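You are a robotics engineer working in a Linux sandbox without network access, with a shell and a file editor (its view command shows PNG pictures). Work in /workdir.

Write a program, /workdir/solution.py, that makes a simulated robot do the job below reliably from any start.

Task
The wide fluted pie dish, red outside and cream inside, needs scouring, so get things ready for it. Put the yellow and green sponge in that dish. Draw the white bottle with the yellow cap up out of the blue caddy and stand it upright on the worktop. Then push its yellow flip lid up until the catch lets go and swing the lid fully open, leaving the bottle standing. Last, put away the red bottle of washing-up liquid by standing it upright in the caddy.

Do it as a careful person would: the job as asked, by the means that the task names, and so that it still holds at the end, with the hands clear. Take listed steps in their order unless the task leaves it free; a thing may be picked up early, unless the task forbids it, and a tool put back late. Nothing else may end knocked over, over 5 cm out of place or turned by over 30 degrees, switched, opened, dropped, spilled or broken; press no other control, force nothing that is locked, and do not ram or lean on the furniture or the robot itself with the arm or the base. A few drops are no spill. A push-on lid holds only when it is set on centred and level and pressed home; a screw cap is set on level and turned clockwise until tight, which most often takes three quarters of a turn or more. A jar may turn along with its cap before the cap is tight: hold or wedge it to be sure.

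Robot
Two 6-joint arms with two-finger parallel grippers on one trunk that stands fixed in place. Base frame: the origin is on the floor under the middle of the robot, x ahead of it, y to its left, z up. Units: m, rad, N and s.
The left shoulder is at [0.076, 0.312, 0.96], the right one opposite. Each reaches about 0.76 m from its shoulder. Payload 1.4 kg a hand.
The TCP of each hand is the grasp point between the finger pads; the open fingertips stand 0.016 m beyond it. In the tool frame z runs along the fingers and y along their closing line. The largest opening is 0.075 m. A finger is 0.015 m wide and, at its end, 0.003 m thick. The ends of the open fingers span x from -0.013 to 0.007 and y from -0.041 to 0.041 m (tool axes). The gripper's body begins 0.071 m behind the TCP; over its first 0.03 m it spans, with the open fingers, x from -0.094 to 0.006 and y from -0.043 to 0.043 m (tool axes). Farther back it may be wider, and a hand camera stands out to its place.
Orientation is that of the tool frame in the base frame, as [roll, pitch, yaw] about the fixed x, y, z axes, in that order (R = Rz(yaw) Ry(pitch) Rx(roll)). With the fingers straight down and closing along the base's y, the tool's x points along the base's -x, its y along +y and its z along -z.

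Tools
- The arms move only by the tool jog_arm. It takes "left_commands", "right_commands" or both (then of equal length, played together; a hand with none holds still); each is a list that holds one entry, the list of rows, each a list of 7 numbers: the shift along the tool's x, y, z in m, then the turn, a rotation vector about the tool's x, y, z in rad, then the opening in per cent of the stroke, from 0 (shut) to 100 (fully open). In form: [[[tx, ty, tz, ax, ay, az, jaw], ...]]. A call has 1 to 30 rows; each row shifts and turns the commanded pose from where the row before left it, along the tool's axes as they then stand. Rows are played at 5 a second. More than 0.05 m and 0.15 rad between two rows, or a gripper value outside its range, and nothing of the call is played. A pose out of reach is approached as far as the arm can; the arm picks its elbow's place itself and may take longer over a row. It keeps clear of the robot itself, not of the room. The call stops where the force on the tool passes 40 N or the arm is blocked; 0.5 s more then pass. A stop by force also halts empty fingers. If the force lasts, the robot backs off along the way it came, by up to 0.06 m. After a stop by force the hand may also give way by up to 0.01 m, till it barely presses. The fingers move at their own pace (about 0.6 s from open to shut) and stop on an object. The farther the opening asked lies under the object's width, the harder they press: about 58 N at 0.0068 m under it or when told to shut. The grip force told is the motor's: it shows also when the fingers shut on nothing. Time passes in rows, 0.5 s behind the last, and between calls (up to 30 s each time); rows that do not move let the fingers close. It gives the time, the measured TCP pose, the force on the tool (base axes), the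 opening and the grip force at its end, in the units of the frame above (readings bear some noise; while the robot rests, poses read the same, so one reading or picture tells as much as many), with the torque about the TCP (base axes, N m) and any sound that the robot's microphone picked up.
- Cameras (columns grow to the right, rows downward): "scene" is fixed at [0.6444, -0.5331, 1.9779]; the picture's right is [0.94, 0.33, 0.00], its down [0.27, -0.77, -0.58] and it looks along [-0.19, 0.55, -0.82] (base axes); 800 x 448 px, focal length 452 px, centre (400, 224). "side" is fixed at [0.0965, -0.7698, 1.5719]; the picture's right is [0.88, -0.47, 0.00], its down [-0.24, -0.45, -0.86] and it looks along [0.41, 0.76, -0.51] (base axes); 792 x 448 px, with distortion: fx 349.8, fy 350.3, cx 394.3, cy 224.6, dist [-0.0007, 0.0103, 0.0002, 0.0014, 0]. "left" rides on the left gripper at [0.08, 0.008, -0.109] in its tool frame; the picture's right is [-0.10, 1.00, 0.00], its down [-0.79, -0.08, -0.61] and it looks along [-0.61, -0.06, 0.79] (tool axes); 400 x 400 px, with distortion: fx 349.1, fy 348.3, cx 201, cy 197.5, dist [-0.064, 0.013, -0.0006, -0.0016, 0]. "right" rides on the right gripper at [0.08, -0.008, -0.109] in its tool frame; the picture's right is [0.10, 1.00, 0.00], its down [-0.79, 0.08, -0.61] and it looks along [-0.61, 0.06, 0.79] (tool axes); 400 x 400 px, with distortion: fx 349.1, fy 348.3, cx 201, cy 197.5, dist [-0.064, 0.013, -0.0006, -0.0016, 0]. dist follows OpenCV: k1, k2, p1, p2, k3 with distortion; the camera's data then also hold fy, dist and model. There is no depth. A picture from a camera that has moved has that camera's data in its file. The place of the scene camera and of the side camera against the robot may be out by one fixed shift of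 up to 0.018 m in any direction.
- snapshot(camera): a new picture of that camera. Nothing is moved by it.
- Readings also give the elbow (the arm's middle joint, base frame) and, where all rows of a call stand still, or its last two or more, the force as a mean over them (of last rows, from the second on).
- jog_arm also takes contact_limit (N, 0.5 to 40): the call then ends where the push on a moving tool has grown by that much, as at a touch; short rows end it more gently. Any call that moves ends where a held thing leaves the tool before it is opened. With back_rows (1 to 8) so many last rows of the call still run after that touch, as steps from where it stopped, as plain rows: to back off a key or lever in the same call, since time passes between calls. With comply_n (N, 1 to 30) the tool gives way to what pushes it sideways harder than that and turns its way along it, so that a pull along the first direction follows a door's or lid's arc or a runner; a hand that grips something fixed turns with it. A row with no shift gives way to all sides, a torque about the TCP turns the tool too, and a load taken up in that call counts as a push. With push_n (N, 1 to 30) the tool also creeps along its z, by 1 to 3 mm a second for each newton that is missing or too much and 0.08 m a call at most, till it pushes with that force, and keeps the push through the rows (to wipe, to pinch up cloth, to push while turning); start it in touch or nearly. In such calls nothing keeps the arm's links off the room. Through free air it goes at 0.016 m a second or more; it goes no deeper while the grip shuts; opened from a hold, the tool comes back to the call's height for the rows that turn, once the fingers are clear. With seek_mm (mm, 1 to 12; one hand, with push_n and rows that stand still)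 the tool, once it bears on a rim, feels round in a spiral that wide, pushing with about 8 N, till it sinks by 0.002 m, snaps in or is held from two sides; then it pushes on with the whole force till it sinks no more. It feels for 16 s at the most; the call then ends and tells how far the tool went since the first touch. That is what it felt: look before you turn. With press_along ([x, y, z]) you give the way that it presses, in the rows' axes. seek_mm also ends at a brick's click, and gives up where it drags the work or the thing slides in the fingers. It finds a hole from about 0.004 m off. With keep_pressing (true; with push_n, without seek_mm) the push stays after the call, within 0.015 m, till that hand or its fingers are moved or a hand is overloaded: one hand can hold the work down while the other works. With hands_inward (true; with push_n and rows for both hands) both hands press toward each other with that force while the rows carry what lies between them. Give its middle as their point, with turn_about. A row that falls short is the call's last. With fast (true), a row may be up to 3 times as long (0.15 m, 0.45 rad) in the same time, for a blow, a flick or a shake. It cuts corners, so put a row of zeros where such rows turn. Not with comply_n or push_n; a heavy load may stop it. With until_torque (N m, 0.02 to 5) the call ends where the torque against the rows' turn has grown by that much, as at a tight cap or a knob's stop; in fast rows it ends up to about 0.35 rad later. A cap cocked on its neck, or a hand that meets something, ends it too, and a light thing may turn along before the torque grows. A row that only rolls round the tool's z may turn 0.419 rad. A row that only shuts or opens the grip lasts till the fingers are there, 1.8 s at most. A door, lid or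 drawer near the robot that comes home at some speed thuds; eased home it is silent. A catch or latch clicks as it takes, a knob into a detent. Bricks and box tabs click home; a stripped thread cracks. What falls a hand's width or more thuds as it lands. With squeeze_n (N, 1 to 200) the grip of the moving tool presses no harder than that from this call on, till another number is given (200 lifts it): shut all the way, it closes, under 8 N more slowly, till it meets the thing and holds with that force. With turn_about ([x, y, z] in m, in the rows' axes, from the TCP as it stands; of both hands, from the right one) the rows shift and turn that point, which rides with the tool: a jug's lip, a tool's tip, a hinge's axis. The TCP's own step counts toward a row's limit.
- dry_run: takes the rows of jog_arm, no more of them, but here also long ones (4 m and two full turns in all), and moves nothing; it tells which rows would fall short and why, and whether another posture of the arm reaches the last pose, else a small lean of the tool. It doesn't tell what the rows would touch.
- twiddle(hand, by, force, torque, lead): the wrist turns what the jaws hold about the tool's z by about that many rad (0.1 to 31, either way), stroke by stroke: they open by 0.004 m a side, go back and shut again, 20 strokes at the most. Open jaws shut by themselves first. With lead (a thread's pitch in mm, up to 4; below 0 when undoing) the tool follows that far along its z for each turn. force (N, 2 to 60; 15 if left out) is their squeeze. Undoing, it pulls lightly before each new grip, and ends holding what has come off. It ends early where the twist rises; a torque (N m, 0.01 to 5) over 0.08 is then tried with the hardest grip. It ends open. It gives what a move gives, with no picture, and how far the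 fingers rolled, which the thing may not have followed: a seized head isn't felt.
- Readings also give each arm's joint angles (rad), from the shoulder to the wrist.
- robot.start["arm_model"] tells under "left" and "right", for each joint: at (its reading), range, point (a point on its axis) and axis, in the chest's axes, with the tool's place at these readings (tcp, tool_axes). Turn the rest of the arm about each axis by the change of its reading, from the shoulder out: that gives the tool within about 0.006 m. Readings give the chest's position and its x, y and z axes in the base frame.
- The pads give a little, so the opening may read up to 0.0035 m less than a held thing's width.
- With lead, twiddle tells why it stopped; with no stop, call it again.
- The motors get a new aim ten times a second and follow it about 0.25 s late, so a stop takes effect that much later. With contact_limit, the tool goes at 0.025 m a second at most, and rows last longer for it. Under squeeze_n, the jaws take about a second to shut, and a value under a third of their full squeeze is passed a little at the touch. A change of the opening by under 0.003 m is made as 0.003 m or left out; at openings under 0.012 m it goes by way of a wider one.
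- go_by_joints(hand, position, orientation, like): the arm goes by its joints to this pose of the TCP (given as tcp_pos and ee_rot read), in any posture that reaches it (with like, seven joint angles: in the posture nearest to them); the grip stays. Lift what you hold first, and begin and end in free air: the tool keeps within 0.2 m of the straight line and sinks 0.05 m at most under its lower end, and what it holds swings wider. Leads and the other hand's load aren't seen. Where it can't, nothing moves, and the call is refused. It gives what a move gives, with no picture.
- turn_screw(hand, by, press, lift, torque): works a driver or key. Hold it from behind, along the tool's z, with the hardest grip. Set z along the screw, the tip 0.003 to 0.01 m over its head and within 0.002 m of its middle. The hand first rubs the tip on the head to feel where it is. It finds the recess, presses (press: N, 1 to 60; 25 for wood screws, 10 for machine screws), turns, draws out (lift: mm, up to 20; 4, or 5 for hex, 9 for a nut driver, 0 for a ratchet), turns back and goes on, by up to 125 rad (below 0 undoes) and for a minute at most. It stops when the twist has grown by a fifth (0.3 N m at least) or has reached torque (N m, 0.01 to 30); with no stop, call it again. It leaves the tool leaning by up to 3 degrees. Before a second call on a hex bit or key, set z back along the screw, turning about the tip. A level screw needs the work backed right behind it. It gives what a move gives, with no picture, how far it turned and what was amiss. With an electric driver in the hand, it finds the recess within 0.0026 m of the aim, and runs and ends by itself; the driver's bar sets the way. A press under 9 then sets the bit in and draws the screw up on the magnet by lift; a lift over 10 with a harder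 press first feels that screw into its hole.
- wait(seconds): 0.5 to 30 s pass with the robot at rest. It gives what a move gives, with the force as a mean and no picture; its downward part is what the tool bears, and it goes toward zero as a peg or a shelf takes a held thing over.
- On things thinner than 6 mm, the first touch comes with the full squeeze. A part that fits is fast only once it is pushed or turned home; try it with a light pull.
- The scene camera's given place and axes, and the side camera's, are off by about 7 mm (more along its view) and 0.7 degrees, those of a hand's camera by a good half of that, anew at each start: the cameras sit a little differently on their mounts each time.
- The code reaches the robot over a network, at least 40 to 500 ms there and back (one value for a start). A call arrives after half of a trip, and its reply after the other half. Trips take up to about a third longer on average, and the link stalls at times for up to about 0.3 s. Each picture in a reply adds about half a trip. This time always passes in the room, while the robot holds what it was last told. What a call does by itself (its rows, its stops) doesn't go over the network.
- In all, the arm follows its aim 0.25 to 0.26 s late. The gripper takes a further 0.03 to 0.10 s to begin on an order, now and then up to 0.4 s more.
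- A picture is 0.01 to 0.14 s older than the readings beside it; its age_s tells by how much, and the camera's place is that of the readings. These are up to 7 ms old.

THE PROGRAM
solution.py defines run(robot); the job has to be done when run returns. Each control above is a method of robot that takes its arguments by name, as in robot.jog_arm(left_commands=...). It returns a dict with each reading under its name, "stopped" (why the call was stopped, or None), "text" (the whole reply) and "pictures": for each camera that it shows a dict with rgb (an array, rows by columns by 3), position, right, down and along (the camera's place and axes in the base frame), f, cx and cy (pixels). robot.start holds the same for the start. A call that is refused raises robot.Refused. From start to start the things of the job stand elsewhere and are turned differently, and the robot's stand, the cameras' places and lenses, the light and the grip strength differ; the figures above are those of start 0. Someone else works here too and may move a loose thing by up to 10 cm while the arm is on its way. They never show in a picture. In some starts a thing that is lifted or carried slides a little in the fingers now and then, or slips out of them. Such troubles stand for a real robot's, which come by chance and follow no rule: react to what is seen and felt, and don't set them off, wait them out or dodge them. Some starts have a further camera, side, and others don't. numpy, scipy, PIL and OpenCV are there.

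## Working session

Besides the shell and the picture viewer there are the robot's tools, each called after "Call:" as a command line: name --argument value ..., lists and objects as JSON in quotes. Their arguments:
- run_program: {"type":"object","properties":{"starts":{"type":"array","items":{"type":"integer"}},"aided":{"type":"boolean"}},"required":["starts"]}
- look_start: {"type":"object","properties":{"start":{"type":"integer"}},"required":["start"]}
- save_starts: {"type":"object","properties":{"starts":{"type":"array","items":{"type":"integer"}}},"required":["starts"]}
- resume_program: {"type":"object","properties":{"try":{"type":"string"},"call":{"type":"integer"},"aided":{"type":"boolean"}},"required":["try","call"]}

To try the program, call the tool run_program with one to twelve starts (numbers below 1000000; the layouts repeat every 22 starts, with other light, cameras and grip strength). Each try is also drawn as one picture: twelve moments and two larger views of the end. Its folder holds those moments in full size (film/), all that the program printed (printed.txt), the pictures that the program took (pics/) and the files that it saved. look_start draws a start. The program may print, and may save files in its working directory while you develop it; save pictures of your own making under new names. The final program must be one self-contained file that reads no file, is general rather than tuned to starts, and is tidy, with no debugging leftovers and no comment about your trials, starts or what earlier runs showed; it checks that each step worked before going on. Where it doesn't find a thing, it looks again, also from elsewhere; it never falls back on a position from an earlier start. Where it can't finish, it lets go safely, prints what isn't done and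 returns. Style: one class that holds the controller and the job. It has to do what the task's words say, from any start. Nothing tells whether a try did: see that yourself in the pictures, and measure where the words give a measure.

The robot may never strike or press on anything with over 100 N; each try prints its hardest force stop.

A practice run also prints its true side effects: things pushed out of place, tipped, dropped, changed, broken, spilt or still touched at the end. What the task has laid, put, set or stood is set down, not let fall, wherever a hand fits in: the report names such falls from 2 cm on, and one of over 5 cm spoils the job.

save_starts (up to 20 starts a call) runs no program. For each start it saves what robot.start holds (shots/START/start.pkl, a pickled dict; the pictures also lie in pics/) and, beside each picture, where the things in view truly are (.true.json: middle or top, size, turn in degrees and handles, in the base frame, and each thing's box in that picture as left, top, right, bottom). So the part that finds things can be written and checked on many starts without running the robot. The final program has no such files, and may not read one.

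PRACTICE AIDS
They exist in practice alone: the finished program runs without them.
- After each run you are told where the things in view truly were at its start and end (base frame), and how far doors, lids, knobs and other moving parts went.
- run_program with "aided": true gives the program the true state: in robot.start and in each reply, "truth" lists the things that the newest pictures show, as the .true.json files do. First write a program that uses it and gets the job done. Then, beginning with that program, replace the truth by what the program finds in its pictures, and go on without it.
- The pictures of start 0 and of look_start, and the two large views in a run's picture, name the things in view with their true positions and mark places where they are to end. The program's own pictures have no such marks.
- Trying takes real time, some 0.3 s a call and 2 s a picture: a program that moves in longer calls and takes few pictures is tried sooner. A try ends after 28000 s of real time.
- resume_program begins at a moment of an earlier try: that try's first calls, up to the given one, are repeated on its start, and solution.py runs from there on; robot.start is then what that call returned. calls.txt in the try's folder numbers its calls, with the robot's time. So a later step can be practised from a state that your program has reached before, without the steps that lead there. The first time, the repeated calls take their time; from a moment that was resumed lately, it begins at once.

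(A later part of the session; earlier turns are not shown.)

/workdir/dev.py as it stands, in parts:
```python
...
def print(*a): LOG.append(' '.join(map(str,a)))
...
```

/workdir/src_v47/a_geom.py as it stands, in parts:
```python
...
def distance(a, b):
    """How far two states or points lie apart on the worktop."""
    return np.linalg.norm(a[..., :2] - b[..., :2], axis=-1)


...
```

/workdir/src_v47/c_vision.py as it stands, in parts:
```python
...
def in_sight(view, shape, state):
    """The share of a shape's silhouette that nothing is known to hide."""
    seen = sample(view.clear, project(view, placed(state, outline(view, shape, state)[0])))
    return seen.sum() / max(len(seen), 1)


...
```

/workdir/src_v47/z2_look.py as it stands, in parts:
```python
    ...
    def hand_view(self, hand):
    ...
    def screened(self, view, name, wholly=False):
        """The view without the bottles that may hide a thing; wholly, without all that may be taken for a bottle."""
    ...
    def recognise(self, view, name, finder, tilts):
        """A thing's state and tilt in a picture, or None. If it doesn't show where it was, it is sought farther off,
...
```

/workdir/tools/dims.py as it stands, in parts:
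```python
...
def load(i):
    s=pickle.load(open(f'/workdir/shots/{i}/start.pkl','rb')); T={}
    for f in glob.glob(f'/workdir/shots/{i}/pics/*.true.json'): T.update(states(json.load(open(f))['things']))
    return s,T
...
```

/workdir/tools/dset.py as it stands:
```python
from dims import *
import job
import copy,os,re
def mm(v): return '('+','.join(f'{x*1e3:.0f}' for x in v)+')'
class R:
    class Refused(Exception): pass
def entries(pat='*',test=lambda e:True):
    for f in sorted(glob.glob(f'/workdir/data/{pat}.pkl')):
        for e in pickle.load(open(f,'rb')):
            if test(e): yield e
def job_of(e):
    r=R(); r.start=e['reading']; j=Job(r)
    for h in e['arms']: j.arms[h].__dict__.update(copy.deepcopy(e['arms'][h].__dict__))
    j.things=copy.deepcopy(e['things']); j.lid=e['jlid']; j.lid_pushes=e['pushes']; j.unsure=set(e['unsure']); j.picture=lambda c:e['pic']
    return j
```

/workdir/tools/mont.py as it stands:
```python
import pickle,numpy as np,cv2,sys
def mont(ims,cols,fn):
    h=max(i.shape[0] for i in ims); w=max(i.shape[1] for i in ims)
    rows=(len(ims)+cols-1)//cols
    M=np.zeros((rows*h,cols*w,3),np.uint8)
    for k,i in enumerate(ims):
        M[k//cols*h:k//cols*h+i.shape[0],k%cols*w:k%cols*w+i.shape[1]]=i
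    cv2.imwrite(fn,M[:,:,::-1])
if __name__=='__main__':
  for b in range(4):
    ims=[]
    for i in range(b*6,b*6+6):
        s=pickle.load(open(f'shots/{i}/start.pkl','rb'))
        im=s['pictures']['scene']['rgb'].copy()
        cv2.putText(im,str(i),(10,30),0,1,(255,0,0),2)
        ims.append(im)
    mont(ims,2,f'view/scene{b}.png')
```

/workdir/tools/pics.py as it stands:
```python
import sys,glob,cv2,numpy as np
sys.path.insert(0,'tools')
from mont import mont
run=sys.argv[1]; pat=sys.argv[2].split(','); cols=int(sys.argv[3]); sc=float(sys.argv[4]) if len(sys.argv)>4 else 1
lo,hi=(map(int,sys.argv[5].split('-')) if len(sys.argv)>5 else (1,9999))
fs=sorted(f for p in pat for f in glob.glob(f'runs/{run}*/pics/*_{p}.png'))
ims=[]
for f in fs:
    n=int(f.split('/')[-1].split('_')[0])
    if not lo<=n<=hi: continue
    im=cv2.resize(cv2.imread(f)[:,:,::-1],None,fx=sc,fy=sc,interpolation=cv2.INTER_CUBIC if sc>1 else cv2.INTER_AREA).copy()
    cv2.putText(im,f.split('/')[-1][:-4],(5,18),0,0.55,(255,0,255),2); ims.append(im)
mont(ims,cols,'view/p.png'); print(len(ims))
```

```bash
cd /workdir && python3 - <<'E'
import cv2,numpy as np,json,sys
sys.path.insert(0,'tools')
ims=[]
for n in (47,79,114,145):
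    im=cv2.imread(f'runs/047_start65/pics/{n:03d}_scene.png'); ims.append(im)
cv2.imwrite('/tmp/v.png',np.vstack([np.hstack(ims[:2]),np.hstack(ims[2:])]))
print(json.load(open('runs/047_start65/pics/047_scene.json')))
E
sed -n 1,280p src/c_vision.py
```

```text
{'position': [-0.191, 0.8472, 1.9283], 'right': [-0.7972, -0.6038, 0.0], 'down': [-0.3798, 0.5015, -0.7773], 'along': [0.4693, -0.6196, -0.6291], 'f': 615.4, 'cx': 400.0, 'cy': 224.0, 'age_s': 0.106}
# ---------------------------------------------------------------- pictures

def make_view(picture):
    """A picture with its camera. axes holds the camera's right, down and along as rows; error is how far off it may
    show a known thing; glint is the width in pixels up to which a gap in a colour is taken for a highlight."""
    rgb = cv2.GaussianBlur(np.asarray(picture['rgb'], np.float32), (0, 0), 0.7)
    pixels = rgb[::4, ::4].reshape(-1, 3) + 1
    grey = pixels[(pixels.min(1) > 0.65 * pixels.max(1)) & (pixels.max(1) < 245)]
    rgb /= np.median(np.vstack([grey / grey.mean(1, keepdims=True), np.ones((100, 3))]), 0)
    return SimpleNamespace(
        rgb=rgb, clear=np.ones(rgb.shape[:2], np.float32), colours={}, error=0.003, glint=1,
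        position=np.array(picture['position'], float),
        axes=Rotation.from_matrix([picture['right'], picture['down'], picture['along']]).as_matrix(),
        focal=np.array([picture['f'], picture.get('fy', picture['f'])]), centre=np.array([picture['cx'], picture['cy']]),
        dist=np.array(picture.get('dist', np.zeros(5)), float))


def project(view, points):
    local = (points - view.position) @ view.axes.T
    xy = np.clip(local[..., :2] / np.maximum(local[..., 2:], 0.005), -2.5, 2.5)
    x, y = xy[..., 0], xy[..., 1]
    r2 = x * x + y * y
    k1, k2, p1, p2, k3 = view.dist
    gain = 1 + r2 * (k1 + r2 * (k2 + r2 * k3))
    bent = np.stack([x * gain + 2 * p1 * x * y + p2 * (r2 + 2 * x * x),
                     y * gain + 2 * p2 * x * y + p1 * (r2 + 2 * y * y)], -1)
    return bent * view.focal + view.centre


def paint(view, image, points, value):
    """Fill the part of an image that a convex body covers."""
    cv2.fillConvexPoly(image, cv2.convexHull(np.round(project(view, points)).astype(np.int32)), value)


def hide(view, points):
    """Mark the part of the picture behind a convex body as telling nothing."""
    paint(view, view.clear, points, 0)


def sample(image, pixels):
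    """Image values at fractional pixels; zero outside the picture."""
    flat = pixels.reshape(-1, 2).astype(np.float32)
    count = len(flat)
    flat = np.pad(flat, ((0, 1024 - count % 1024), (0, 0)))
    values = cv2.remap(image, flat.reshape(-1, 1024, 2), None, cv2.INTER_LINEAR, borderValue=0)
    return values.ravel()[:count].reshape(pixels.shape[:-1])


def colour(view, name):
    """How strongly each pixel shows the colour, and whether it counts as that colour."""
    if name not in view.colours:
        r, g, b = np.moveaxis(view.rgb, 2, 0)
        if name == 'foam':
            strength = np.minimum(r, g)
            member = (colour(view, 'yellow')[1] > 0) | (strength > 185)
        elif name == 'blue':
            strength = b - r
            member = (strength > 0.33 * b + 6) & (b - g > 0.17 * b + 2)
        elif name == 'red':
            strength = r - np.maximum(g, b)
            member = strength > 0.45 * r + 8
        elif name == 'yellow':
            strength = np.minimum(r, g) - b
            member = (strength > 0.26 * r + 8) & (g > 0.66 * r)
        elif name == 'green':
            strength = np.minimum(g - (r + b) / 2, g - r)
            member = (g - (r + b) / 2 > 0.05 * g + 3) & (g - r > 0.03 * g + 1) & (r < 185)
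        elif name == 'pale':
            strength = view.rgb.min(2)
            member = (strength > 100) & (strength > 0.6 * view.rgb.max(2))
        else:
            strength = -60 * np.log(g + 10)
            member = g < 0.8 * cv2.dilate(g, np.ones((15, 15), np.uint8))
        images = strength, member.astype(np.float32)
        if name in ('yellow', 'red', 'blue'):
            kernel = cv2.getStructuringElement(cv2.MORPH_ELLIPSE, (view.glint, view.glint))
            images = [cv2.morphologyEx(image, cv2.MORPH_CLOSE, kernel) for image in images]
        view.colours[name] = images
    return view.colours[name]


def outline(view, shape, state, count=90):
    """Points on a shape's silhouette (in its own frame), their outward normals in the picture and their colours."""
    pose = frame_of(state)
    pixels = [project(view, carried(pose, points)) for _, points in shape]
    hulls = [cv2.convexHull(p.astype(np.float32), returnPoints=False)[:, 0] for p in pixels]
    sides = [np.roll(p[hull], -1, 0) - p[hull] for p, hull in zip(pixels, hulls)]
    lengths = [np.linalg.norm(side, axis=1) + 1e-9 for side in sides]
    normals = [np.c_[side[:, 1], -side[:, 0]] / length[:, None] for side, length in zip(sides, lengths)]
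    spacing = np.clip(np.linalg.norm([length.sum() for length in lengths]) / count, 1.5, 400 / count)
    depths = [np.linalg.norm(carried(pose, points).mean(0) - view.position) for _, points in shape]
    found = []
    for i, (name, points) in enumerate(shape):
        ends = np.cumsum(lengths[i])
        along = np.arange(0, ends[-1], spacing)
        side = np.searchsorted(ends, along, 'right')
        part = (1 - (ends[side] - along) / lengths[i][side])[:, None]
        spots = points[hulls[i][side]] * (1 - part) + points[np.roll(hulls[i], -1)[side]] * part
        border = project(view, carried(pose, spots))
        keep = np.ones(len(spots), bool)
        for j, (other, _) in enumerate(shape):
            if j != i and not (name in ('green', 'red') and other != name and depths[i] < depths[j]):
                beyond = border + (1 + view.glint / 2 if other == name else 1.5) * normals[i][side]
                gap = ((beyond[:, None] - pixels[j][hulls[j]]) * normals[j]).sum(2).max(1)
                keep &= gap > (0 if other == name or j > i else -3)
        found.append((spots[keep], normals[i][side][keep], np.full(keep.sum(), name, object)))
    return [np.concatenate(column) for column in zip(*found)]


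def shares(names, weights, pale):
    """How much each point of an outline counts: each colour alike, but pale less, as walls and shade mimic its edges."""
    weights = weights * [(pale if name == 'pale' else 1) / max(weights[names == name].sum(), 10) for name in names]
    return weights / max(weights.sum(), 1e-9)


def search(view, shape, states, shifts, band):
    """Among the states, each moved by each shift, the one that best has the shape's colours just inside its
    silhouette and not just outside; what lies well below its origin counts little. Gives the score and that state."""
    blur = 0.5 * band * view.focal[0] / np.linalg.norm(placed(states[len(states) // 2], shape[0][1]).mean(0) - view.position)
    images = {name: cv2.GaussianBlur(colour(view, name)[1] * view.clear, (0, 0), np.clip(blur, 0.5, 10))
              for name, _ in shape}
    found = [(0.0, states[0])]
    for state in states:
        spots, normals, names = outline(view, shape, state, 44)
        points, outward = placed(state, spots), band * normals @ view.axes[:2]
        weights = shares(names, np.exp(-(np.minimum(spots[:, 2], 0) / 0.03) ** 2), 0.25)
        score = np.zeros(len(shifts))
        for name in set(names):
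            mine = names == name
            inside = sample(images[name], project(view, (points - outward)[mine] + shifts[:, None]))
            outside = sample(images[name], project(view, (points + outward)[mine] + shifts[:, None]))
            score += (inside - outside) @ weights[mine]
        found.append((score.max(), state + np.r_[shifts[score.argmax()], 0, 0, 0]))
    return best(found)


def edges(view, name, pixels, normals, reach):
    """How far along each normal the colour ends; NaN where it does not within reach."""
    strength, member = colour(view, name)
    steps = np.arange(-reach - 3, reach + 3.1, 0.5)
    line = pixels[:, None] + steps[:, None] * normals[:, None]
    values, within, clear = sample(strength, line), sample(member, line), sample(view.clear, line)
    fall = np.maximum(values[:, 4:-8] - values[:, 8:-4], 0)
    wanted = (within[:, :-12] + within[:, 2:-10] > 0.8) & (within[:, 12:] < 0.6)
    if name == 'pale':
        values = np.array([sample(channel, line) for channel in cv2.split(view.rgb)])
        fall = np.linalg.norm(values[..., 4:-8] - values[..., 8:-4], axis=0)
        wanted = (fall > 8) & (fall >= np.roll(fall, 1, 1)) & (fall >= np.roll(fall, -1, 1))
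    steps = steps[6:-6]
    merit = fall * wanted * (clear[:, 12:] > 0.9) * np.exp(-0.5 * (steps / reach) ** 2)
    weight = fall ** 2 * (abs(steps - steps[merit.argmax(1)][:, None]) < 1.6) + 1e-9
    return np.where(merit.max(1) > 2, (weight * steps).sum(1) / weight.sum(1), np.nan)


def fit(view, shape, state, prior, spread, reaches=(10, 7, 5, 3, 3, 3)):
    """Pull the shape's silhouette onto its colours' edges. Gives the state, and which share of its first colour's
    edges was found."""
    spread, support = np.maximum(spread, 1e-6), 0.0
    for reach in reaches:
        spots, normals, names = outline(view, shape, state)
        pixels, *moved = project(view, placed(state + 1e-5 * np.eye(7, 6, -1), spots))
        misses = np.full(len(spots), np.nan)
        for name in set(names):
            mine = names == name
            misses[mine] = edges(view, name, pixels[mine], normals[mine], reach)
        seen = sample(view.clear, pixels) > 0.9
        good = seen & np.isfinite(misses)
        rows, misses = ((np.array(moved) - pixels) * normals).sum(2).T[good] / 1e-5, misses[good]
        main = names == shape[0][0]
        support = (abs(misses[main[good]]) < 2).sum() / max((seen & main).sum(), min(0.4 * main.sum(), 20), 1)
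        share, change = 0.25 * good.sum() * shares(names, 1.0 * good, 0.8)[good], np.zeros(6)
        for scale in (0.7 * reach, 0.45 * reach, 0.3 * reach):
            weight = share / (1 + ((misses - rows @ change) / scale) ** 2) ** 2
            change = np.linalg.solve(rows.T @ (rows * weight[:, None]) + np.diag(spread ** -2),
                                     rows.T @ (weight * misses) + (prior - state) / spread ** 2)
        state = state + change
    return state, support


def contrast(view, shape, state):
    """How well the picture's edges, of whatever colour, run along the shape's silhouette."""
    spots, normals, _ = outline(view, shape, state)
    pixels = project(view, placed(state, spots))
    steps = [sample(plane, pixels + 2 * normals) - sample(plane, pixels - 2 * normals) for plane in cv2.split(view.rgb)]
    seen = sample(view.clear, pixels)
    return np.sqrt(np.linalg.norm(steps, axis=0)) @ seen / max(seen.sum(), 1)


def places(thing, guess, reach, heights):
    """States and shifts that together cover the worktop within reach of a guess."""
    cells = int(np.ceil(reach / 0.13))
    middles, steps = np.linspace(-reach, reach, 2 * cells + 1)[1::2], np.arange(-reach, reach, 0.007 * cells) / cells
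    states = guess + mesh(middles, middles, [0], np.radians(thing.yaws), [0], [0])
    on_worktop = abs(states[:, 0] - EDGE - 0.27) < 0.27 + reach / cells
    return states[on_worktop] if on_worktop.any() else states, mesh(steps, steps, heights)


def find(view, thing, guess, reach):
    """State of a thing that the scene camera shows within reach of a guess, or None."""
    score, state = search(view, thing.shape, *places(thing, guess, reach, [0]), thing.band)
    spread = [0.02, 0.02, 0, 0.3 if len(thing.yaws) > 1 else 0, 0, 0]
    state, support = fit(view, thing.shape, state, state, spread, (10, 10, 8) if thing.name == 'caddy' else (4, 3, 3))
    if score < 0.25 or support < 0.35:
        return None
    plain = in_sight(view, thing.shape, state) > 0.5 and coverage(view, thing.shape, state) > 0
    return state if plain or distance(state, guess) < 0.03 else None


def find_by_hand(view, thing, guess, reach):
    """The same for a hand's camera, whose place and aim are less sure, and which tells little of far things."""
    lift = np.r_[thing.height * UP, 0, 0, 0]
    states, shifts = places(thing, guess + lift, reach, np.linspace(-view.error, view.error, 5))
    _, state = search(view, raised(thing.shape, thing.height), states, shifts, 0.007)
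    state, quality = locate(view, [thing.shape], thing.height, state - lift, [0], 0.05)
    plain = distance(state, view.position) < 0.6 and in_sight(view, thing.shape, state) > 0.35
    return np.r_[state[:4], 0, 0] if plain and quality > 0.3 else None


def coverage(view, shape, state):
    """How many pixels of a shape show its colours, less those that show no thing's colour at all."""
    bare = 1 - np.max([colour(view, name)[1] for name in ('red', 'blue', 'yellow', 'green', 'pale')], 0)
    votes = np.zeros_like(bare)
    for name, points in sorted(shape, key=lambda one: -np.linalg.norm(placed(state, one[1]).mean(0) - view.position)):
        mask = np.zeros(bare.shape, np.uint8)
        paint(view, mask, placed(state, points), 1)
        votes = np.where(mask, colour(view, name)[1] - bare, votes)
    return (votes * view.clear).sum()


def in_sight(view, shape, state):
    """The share of a shape's silhouette that nothing is known to hide."""
    seen = sample(view.clear, project(view, placed(state, outline(view, shape, state)[0])))
    return seen.sum() / max(len(seen), 1)


def has_moved(view, thing, before, now):
    """Whether the picture speaks for a new state rather than the old one, even if that is partly hidden."""
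    if distance(before, now) < 2.2 * thing.band:
        return False
    old, new = (search(view, thing.shape, state[None], np.zeros((1, 3)), thing.band)[0] for state in (before, now))
    return new > old + 0.4 * (1 - in_sight(view, thing.shape, before)) ** 2


def raised(shape, height):
    """The shape with its origin moved up to this height."""
    return [(name, points - height * UP) for name, points in shape]


def locate(view, shapes, height, guess, yaws, reach):
    """State of a thing that a hand's camera sees from close by, within reach of a guess, and in any of these shapes;
    and how well it fits.

    The hand's readings are some degrees off, so the thing seems to lean: here, about its point at the given height."""
    shapes = [raised(shape, height) for shape in shapes]
    guess = guess + np.r_[height * UP, 0, 0, 0]
    ray = unit(guess[:3] - view.position)
    view.glint = 1 + 2 * round(0.005 * view.focal[0] / np.linalg.norm(guess[:3] - view.position))
    across = unit(np.cross(ray, view.axes[0]))
    steps = np.arange(-reach, reach + 1e-6, 0.004)
    layers = [mesh(steps, steps, [depth]) @ np.array([across, np.cross(ray, across), ray])
              for depth in np.linspace(-0.8, 0.8, 5) * reach]
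    states = guess + np.outer(np.radians(yaws), np.eye(6)[3])
    _, state, shape = best((*search(view, shape, states, np.vstack(layers), 0.005), shape) for shape in shapes)
    prior, spread = np.r_[guess[:3], state[3:]], [reach / 2] * 3 + [0.3 if len(yaws) > 1 else 0.1, 0.06, 0.06]
    starts = [search(view, shape, prior[None], layer, 0.005) for layer in layers]
    fits = [(score, fit(view, shape, start, prior, spread)[0]) for score, start in starts]
    _, state, score = best((score * contrast(view, shape, state), state, score) for score, state in fits)
    leans = np.outer(np.arange(-9, 9.1, 0.5) * DEG, np.r_[0, 0, 0, 0, unit(ray[:2])])
    state = max(np.r_[state[:4], 0, 0] + leans, key=lambda state: contrast(view, shape, state))
    state, support = fit(view, shape, state, prior, spread, (4, 3, 3))
    return np.r_[state[:3] - height * UP, guess[3] + wrap(state[3] - guess[3], np.pi), state[4:]], score * support


def lid_angle(view, state):
    """How far the flip lid is open on the white bottle, for the state that locate has given."""
    height, steps = THINGS['white bottle'].height, np.arange(-0.006, 0.0061, 0.002)
    states, shifts = state[None] + np.r_[height * UP, 0, 0, 0], mesh(steps, steps, steps)
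    return max(LID_ANGLES, key=lambda angle: search(view, raised(white_bottle(angle)[:2], height), states, shifts, 0.002)[0])
```

View /tmp/v.png

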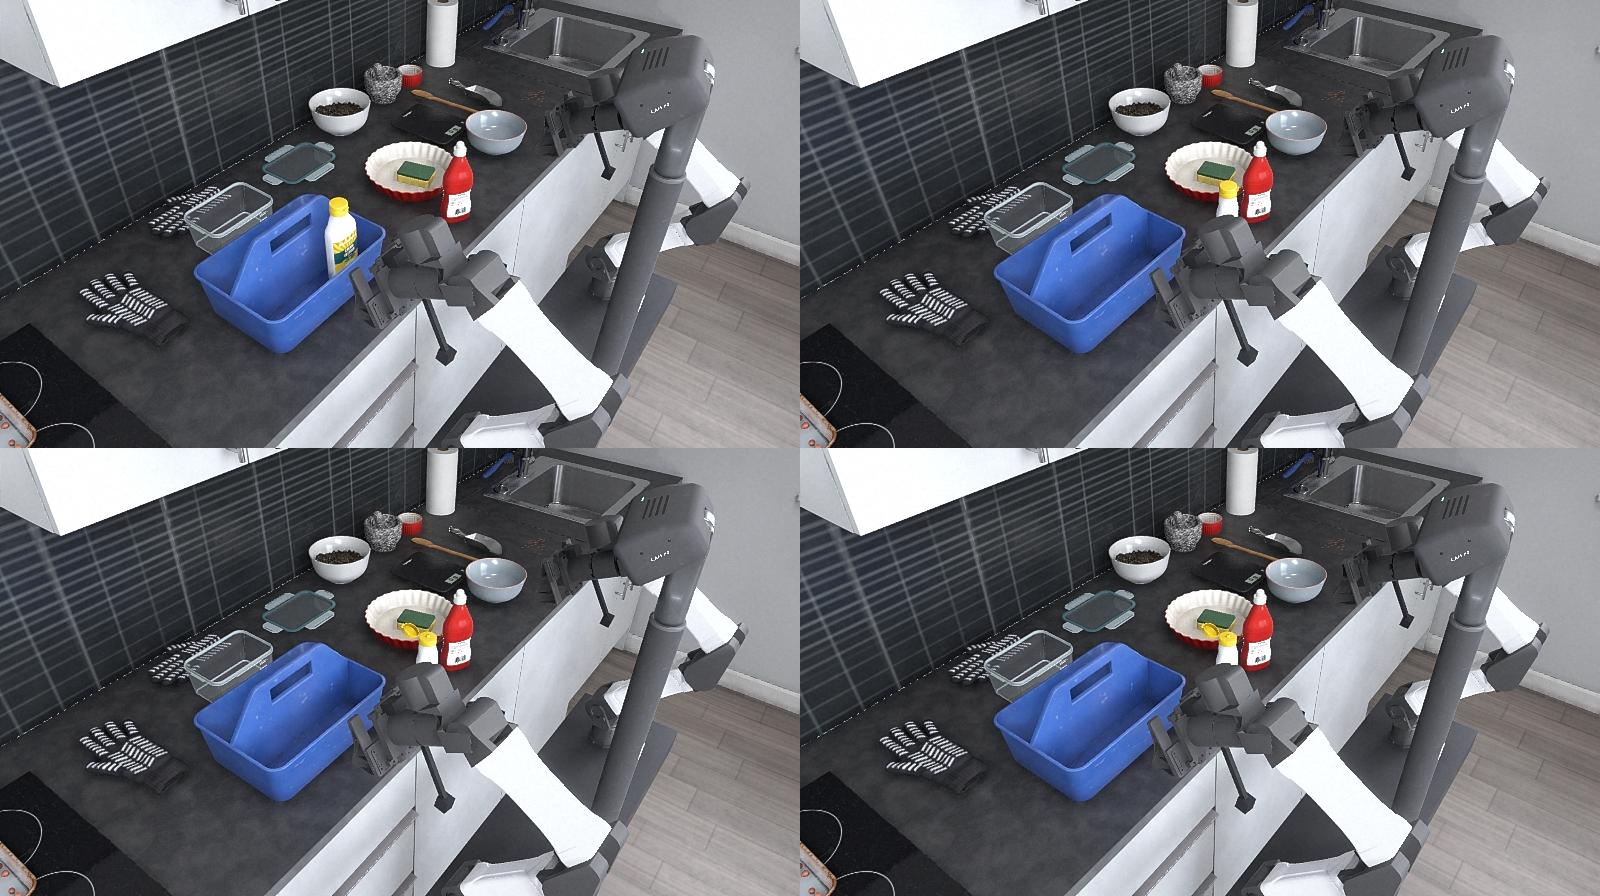

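```bash
cd /workdir && python3 tools/pics.py 047_start65 left,right 3 1.2 115-144; sed -n 1,40p tools/lf2.py; sed -n 1,60p tools/sv.py
```

```text
6
"""lf2.py PAT NAMES [thorough]: replay every wide hand search (look_for views) for the things"""
from dset import *
of=job.find_by_hand; ims=[]; rng=np.random.default_rng(1)
def f2(v,th,g,*a):
    r=of(v,th,g,*a); got.append((th,r,0)); return r

for e in entries(sys.argv[1],lambda e:e['cam']!='scene' and 'name' not in e and e['call']>5):
  for name in sys.argv[2].split(','):
    name=dict(s='sponge',w='white bottle',r='red bottle',c='caddy',d='dish')[name]
    j=job_of(e); h=e['cam']; T=e['T']; got=[]
    if name not in T or len(j.things)<5: continue
    j.unsure={name}; j.things[name]=j.things[name]+np.r_[level(rng.uniform(0,7))*rng.uniform(0,0.1),0,0,0]
    v=j.hand_view(h); v.position,v.error=v.position-j.arms[h].offset,0.025; t=time.time()
    true=T[name]-np.r_[j.arms[h].offset,0,0,0]; vis=job.in_sight(j.screened(v,name),job.posture(name,0,j.lid).shape,true)
    r=j.recognise(j.screened(v,name),name,f2,[0] if name[0] in 'rw' else THINGS[name].tilts)
    if r is None and vis<0.4: continue
    print(len(ims),e['run'],e['call'],h[0],name[0],f'vis {vis:.2f}',None if r is None else (mm((r[0]-true)[:3]),r[1],round(float(distance(r[0],v.position)),2)),[(th.tilt,round(float(q),2),None if s is None else round(float(coverage(v,th.shape,s)))) for th,s,q in got],f'{time.time()-t:.0f}s',flush=True)
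    im=draw(v,[] if r is None else [(job.posture(name,r[1],j.lid).shape,r[0])],1); im=cv2.resize(im,None,fx=0.55,fy=0.55,interpolation=cv2.INTER_AREA); cv2.putText(im,str(len(ims)),(5,210),0,0.7,(255,0,255),2); ims.append(im)
mont(ims,8,f'/workdir/view/p{sys.argv[2][0]}.png')
"""sv.py [pat]: redo the surveys of the data set; prints what looks wrong"""
from dset import *
TN={'white bottle':'cream cleaner','red bottle':'washing-up liquid'}
of=job.find
def f2(v,th,g,*a):
    r=of(v,th,g,*a); got.setdefault(th.name,[]).append((th.tilt,None if r is None else round(float(coverage(v,th.shape,r))))); return r
job.find=f2; n_=0
for pat in sys.argv[1:]:
  for e in entries(pat,lambda e:e['cam']=='scene'):
    j=job_of(e); T=e['T']; held=[a.holds for a in j.arms.values() if a.holds]; got={}; n_+=1
    j.shown=copy.deepcopy(e.get('shown')) or {n:(v.copy(),0) for n,v in j.things.items() if n not in j.unsure}; j.tilts.update(e.get('tilts',{})); old=copy.deepcopy(j.things); un=set(j.unsure)
    rest=not held and all(j.pose(h)[0,3]<0.3 for h in BASE)
    t=time.time(); ch=j.survey(rest); t=time.time()-t
    if not T: continue
    ref=np.median([(j.things[n]-T[n])[:2] for n in j.things if n in T],0); o=[]
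    for n in THINGS:
        if n in held: continue
        tt=e['truth'].get(TN.get(n,n),{}).get('tilt') or 0
        if n in j.unsure: o.append(f'{n} UNSURE {got[n]}')
        elif j.tilts[n] or tt>10: o.append(f'{n} tilt {j.tilts[n]} true {tt} {j.things[n].round(3)} {got[n]}')
        elif n in T and np.linalg.norm((j.things[n]-T[n])[:2]-ref)>0.025: o.append(f'{n} OFF {mm((j.things[n]-T[n])[:2]-ref)} {got[n]}')
        elif n in old and n not in un and distance(old[n],j.things[n])>0: o.append(f'{n} moved {mm((j.things[n]-old[n])[:2])} err {mm((j.things[n]-T[n])[:2]-ref)}')
        elif len(got[n])>1 or got[n][0][1] is None: o.append(f'{n[0]}:{got[n]}')
    if o: print(e['run'],e['call'],held,f'{t:.0f}s',*o,flush=True)
print(n_)
```

View /workdir/view/p.png

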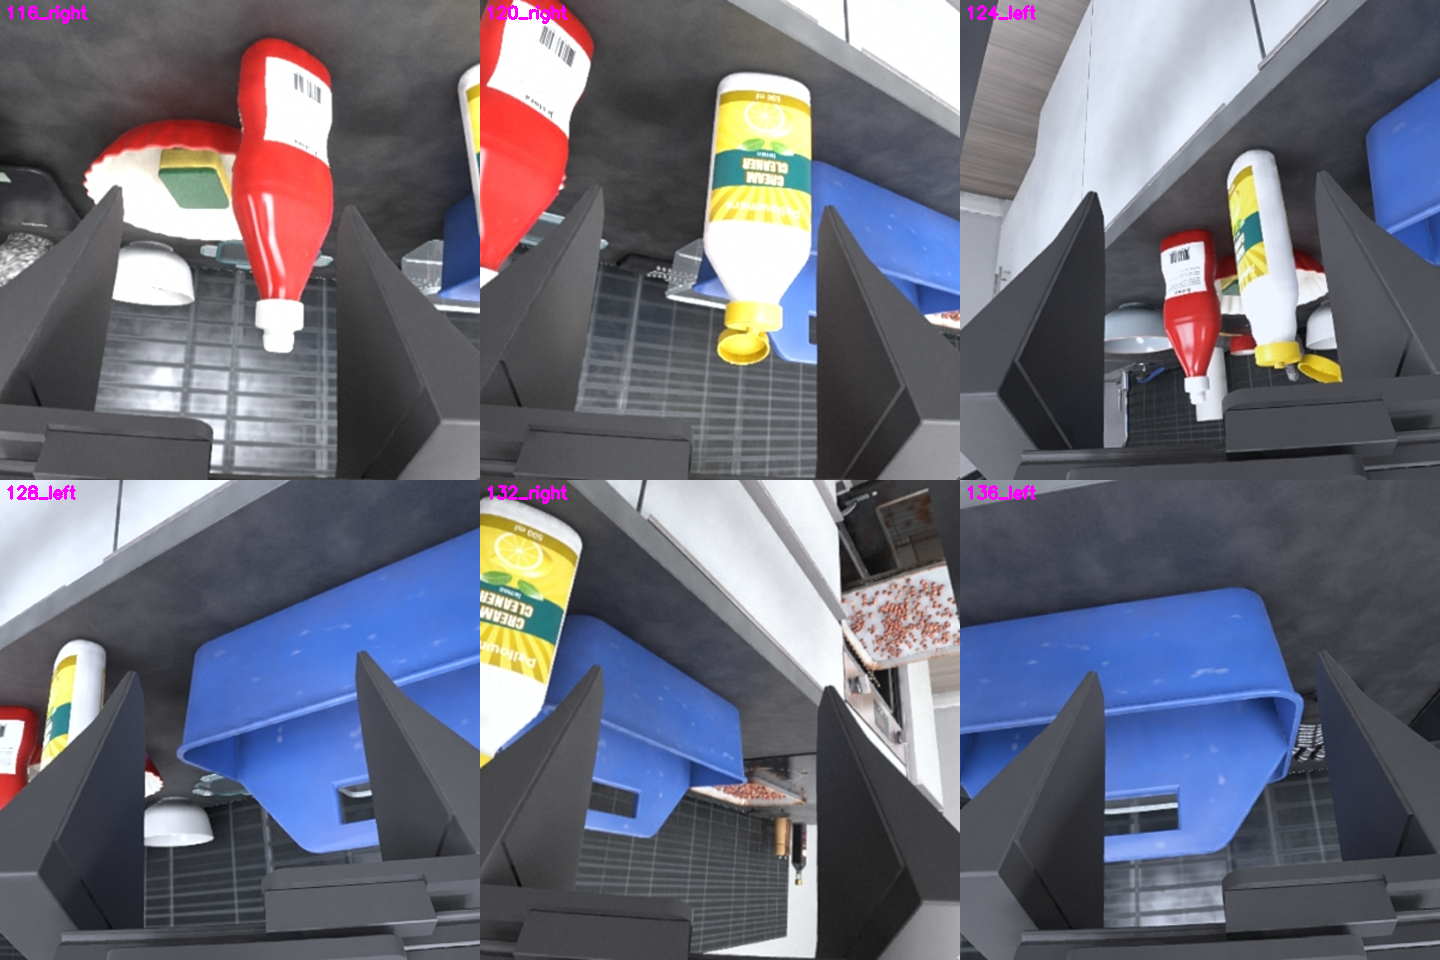

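```bash
cd /workdir/tools && export OMP_NUM_THREADS=1 && python3 mkset.py ../runs/039_* ../runs/047_* | tail -2; cat dset.py; cat svq.py
```

```text
047_start68 50
047_start69 42
from dims import *
import job
import copy,os,re
def mm(v): return '('+','.join(f'{x*1e3:.0f}' for x in v)+')'
class R:
    class Refused(Exception): pass
def entries(pat='*',test=lambda e:True):
    for f in sorted(glob.glob(f'/workdir/data/{pat}.pkl')):
        for e in pickle.load(open(f,'rb')):
            if test(e): yield e
def job_of(e):
    r=R(); r.start=e['reading']; j=Job(r)
    for h in e['arms']: j.arms[h].__dict__.update(copy.deepcopy(e['arms'][h].__dict__))
    j.things=copy.deepcopy(e['things']); j.lid=e['jlid']; j.lid_pushes=e['pushes']; j.unsure=set(e['unsure']); j.picture=lambda c:e['pic']
    return j
"""svq.py NAME run:call ... : print and draw every find of a thing in an at-rest survey"""
from dset import *
ims=[]
for a in sys.argv[2:]:
    run,c=a.split(':'); e=next(entries(run,lambda e:e['call']==int(c)))
    j=job_of(e); j.shown=copy.deepcopy(e.get('shown')) or {n:(v.copy(),0) for n,v in j.things.items() if n not in j.unsure}
    of,os_,ofit=job.find,job.search,job.fit; got=[]; last={}
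    def s2(*a):
        r=os_(*a); last['score']=r[0]; return r
    def fit2(*a):
        r=ofit(*a); last['fit']=r; return r
    def f2(v,th,g,*a):
        r=of(v,th,g,*a)
        if th.name==sys.argv[1]:
            s=last['fit'][0]; got.append((v,th,s)); print('  tilt',th.tilt,'reach',a,s[:4].round(3),f"score {last['score']:.2f} sup {last['fit'][1]:.2f} sight {in_sight(v,th.shape,s):.2f} cov {coverage(v,th.shape,s):.0f} contrast {contrast(v,th.shape,s):.1f}",r is not None)
        return r
    print(a,'guess',j.things[sys.argv[1]][:4].round(3),'true',e['T'].get(sys.argv[1]))
    job.find,job.search,job.fit=f2,s2,fit2; j.survey(True); job.find,job.search,job.fit=of,os_,ofit
    for v,th,r in got:
        im=draw(v,[(th.shape,r)],3); u=project(v,got[0][2][:3]+0.08*UP)*3; x,y=int(np.clip(u[0]-250,0,1900)),int(np.clip(u[1]-250,0,844))
        ims.append(im[y:y+500,x:x+500])
mont(ims,4,'/workdir/view/p.png')
```

```bash
cd /workdir/tools && export OMP_NUM_THREADS=1 && python3 svq.py sponge 047_start65:92 047_start65:64; cat > /tmp/q.py <<'E'
import sys; sys.path.insert(0,'/workdir/tools')
from dset import *
e=next(entries('047_start65',lambda e:e['call']>92 and e['cam']=='right')); print(e['call'])
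j=job_of(e); h='right'; name='sponge'
ol=job.locate
def loc(v,shapes,*a):
    r=ol(v,shapes,*a); print(r[0][:4].round(3),'q',round(r[1],2),'sight',round(in_sight(v,shapes[0],r[0]),2),'dist',distance(r[0],v.position).round(2)); return r
job.locate=loc
for err in (0.025,0.012):
    v=j.hand_view(h); v.position,v.error=v.position-j.arms[h].offset,err
    print(j.recognise(j.screened(v,name),name,job.find_by_hand,[0]),e['T']['sponge'])
E
python3 /tmp/q.py
```

```text
047_start65:92 guess [ 0.645 -0.326  0.931 -2.889] true [ 0.636  -0.324   0.93   -2.8939  0.      0.    ]
94
[ 0.621 -0.37   0.918 -1.459] q 0.09 sight 0.74 dist 0.44
[ 0.622 -0.368  0.917 -1.461] q 0.1 sight 0.75 dist 0.44
[ 0.584 -0.374  0.942 -1.437] q 0.12 sight 0.71 dist 0.4
None [ 0.636  -0.324   0.93   -2.8939  0.      0.    ]
[ 0.57  -0.356  0.949 -1.429] q 0.2 sight 0.8 dist 0.39
[ 0.624 -0.336  0.917 -3.165] q 0.29 sight 0.68 dist 0.44
[ 0.571 -0.356  0.949 -1.43 ] q 0.2 sight 0.81 dist 0.39
None [ 0.636  -0.324   0.93   -2.8939  0.      0.    ]Traceback (most recent call last):
  File "/workdir/tools/svq.py", line 18, in <module>
    job.find,job.search,job.fit=f2,s2,fit2; j.survey(True); job.find,job.search,job.fit=of,os_,ofit
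                                            ~~~~~~~~^^^^^^
  File "/workdir/job.py", line 1039, in survey
    return max(self.follow(held[name], view) if name in held else self.check(name, view, at_rest)
               for name in [*names, 'caddy', 'dish', 'sponge'])
  File "/workdir/job.py", line 1039, in <genexpr>
    return max(self.follow(held[name], view) if name in held else self.check(name, view, at_rest)
                                                                  ~~~~~~~~~~^^^^^^^^^^^^^^^^^^^^^
  File "/workdir/job.py", line 1047, in check
    found = self.recognise(view, name, find, thing.tilts if due else [])
  File "/workdir/job.py", line 1023, in recognise
    found = [(finder(view, self.thing(name), guess, 0.12), self.tilts[name])]
              ~~~~~~^^^^^^^^^^^^^^^^^^^^^^^^^^^^^^^^^^^^^
  File "/workdir/tools/svq.py", line 15, in f2
    s=last['fit'][0]; got.append((v,th,s)); print('  tilt',th.tilt,'reach',a,s[:4].round(3),f"score {last['score']:.2f} sup {last['fit'][1]:.2f} sight {in_sight(v,th.shape,s):.2f} cov {coverage(v,th.shape,s):.0f} contrast {contrast(v,th.shape,s):.1f}",r is not None)
                                                           ^^^^^^^
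AttributeError: 'types.SimpleNamespace' object has no attribute 'tilt'. Did you mean: 'tilts'?
```

View /workdir/view/p.png

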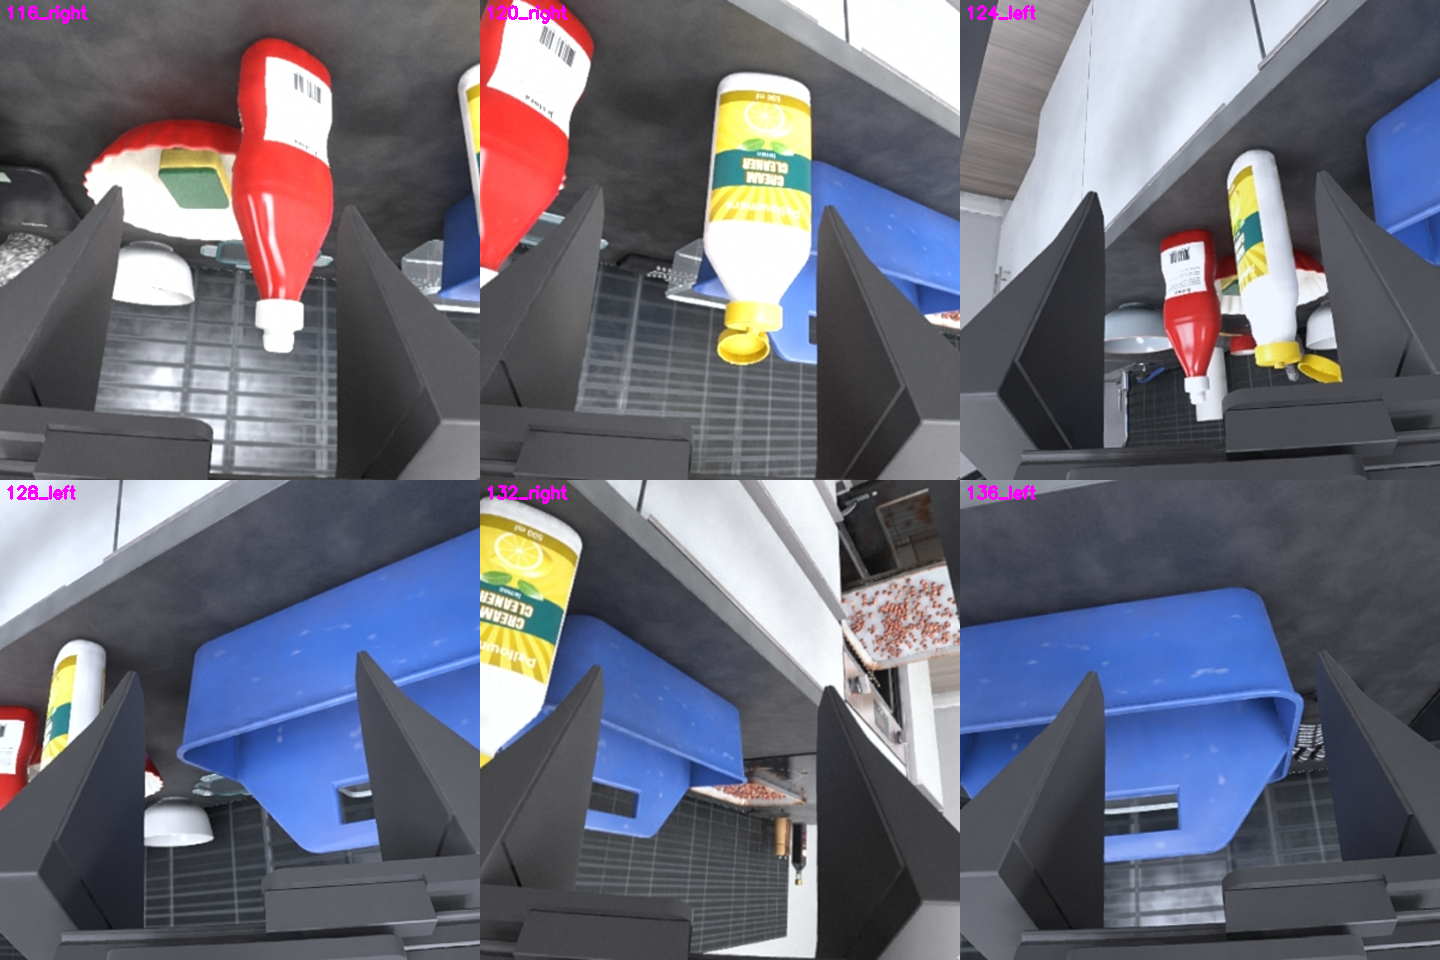

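```bash
cd /workdir/tools && export OMP_NUM_THREADS=1 && sed -i "s/th\.tilt,/0,/g" svq.py sv.py lf2.py && python3 svq.py sponge 047_start65:92 047_start65:64
```

```text
047_start65:92 guess [ 0.645 -0.326  0.931 -2.889] true [ 0.636  -0.324   0.93   -2.8939  0.      0.    ]
  tilt 0 reach (0.12,) [ 0.711 -0.42   0.931 -2.792] score 0.29 sup 0.00 sight 1.00 cov 198 contrast 10.1 False
  tilt 0 reach (0.02,) [ 0.638 -0.323  0.931 -2.864] score 0.22 sup 0.97 sight 0.62 cov 226 contrast 10.6 False
  tilt 0 reach (0.26,) [ 0.711 -0.421  0.931 -2.777] score 0.30 sup 0.00 sight 1.00 cov 193 contrast 10.2 False
  tilt 0 reach (0.26,) [ 0.671 -0.397  0.931 -3.059] score 0.31 sup 0.07 sight 0.99 cov 198 contrast 8.4 False
  tilt 0 reach (0.26,) [ 0.706 -0.257  0.931 -3.191] score 0.27 sup 0.00 sight 1.00 cov 633 contrast 9.5 False
  tilt 0 reach (0.26,) [ 0.692 -0.408  0.931 -4.435] score 0.39 sup 0.15 sight 0.80 cov 531 contrast 9.1 False
047_start65:64 guess [ 0.645 -0.326  0.931 -2.889] true [ 0.636  -0.324   0.93   -2.8939  0.      0.    ]
  tilt 0 reach (0.12,) [ 0.638 -0.327  0.931 -2.922] score 0.34 sup 0.86 sight 0.77 cov 539 contrast 11.0 True
```

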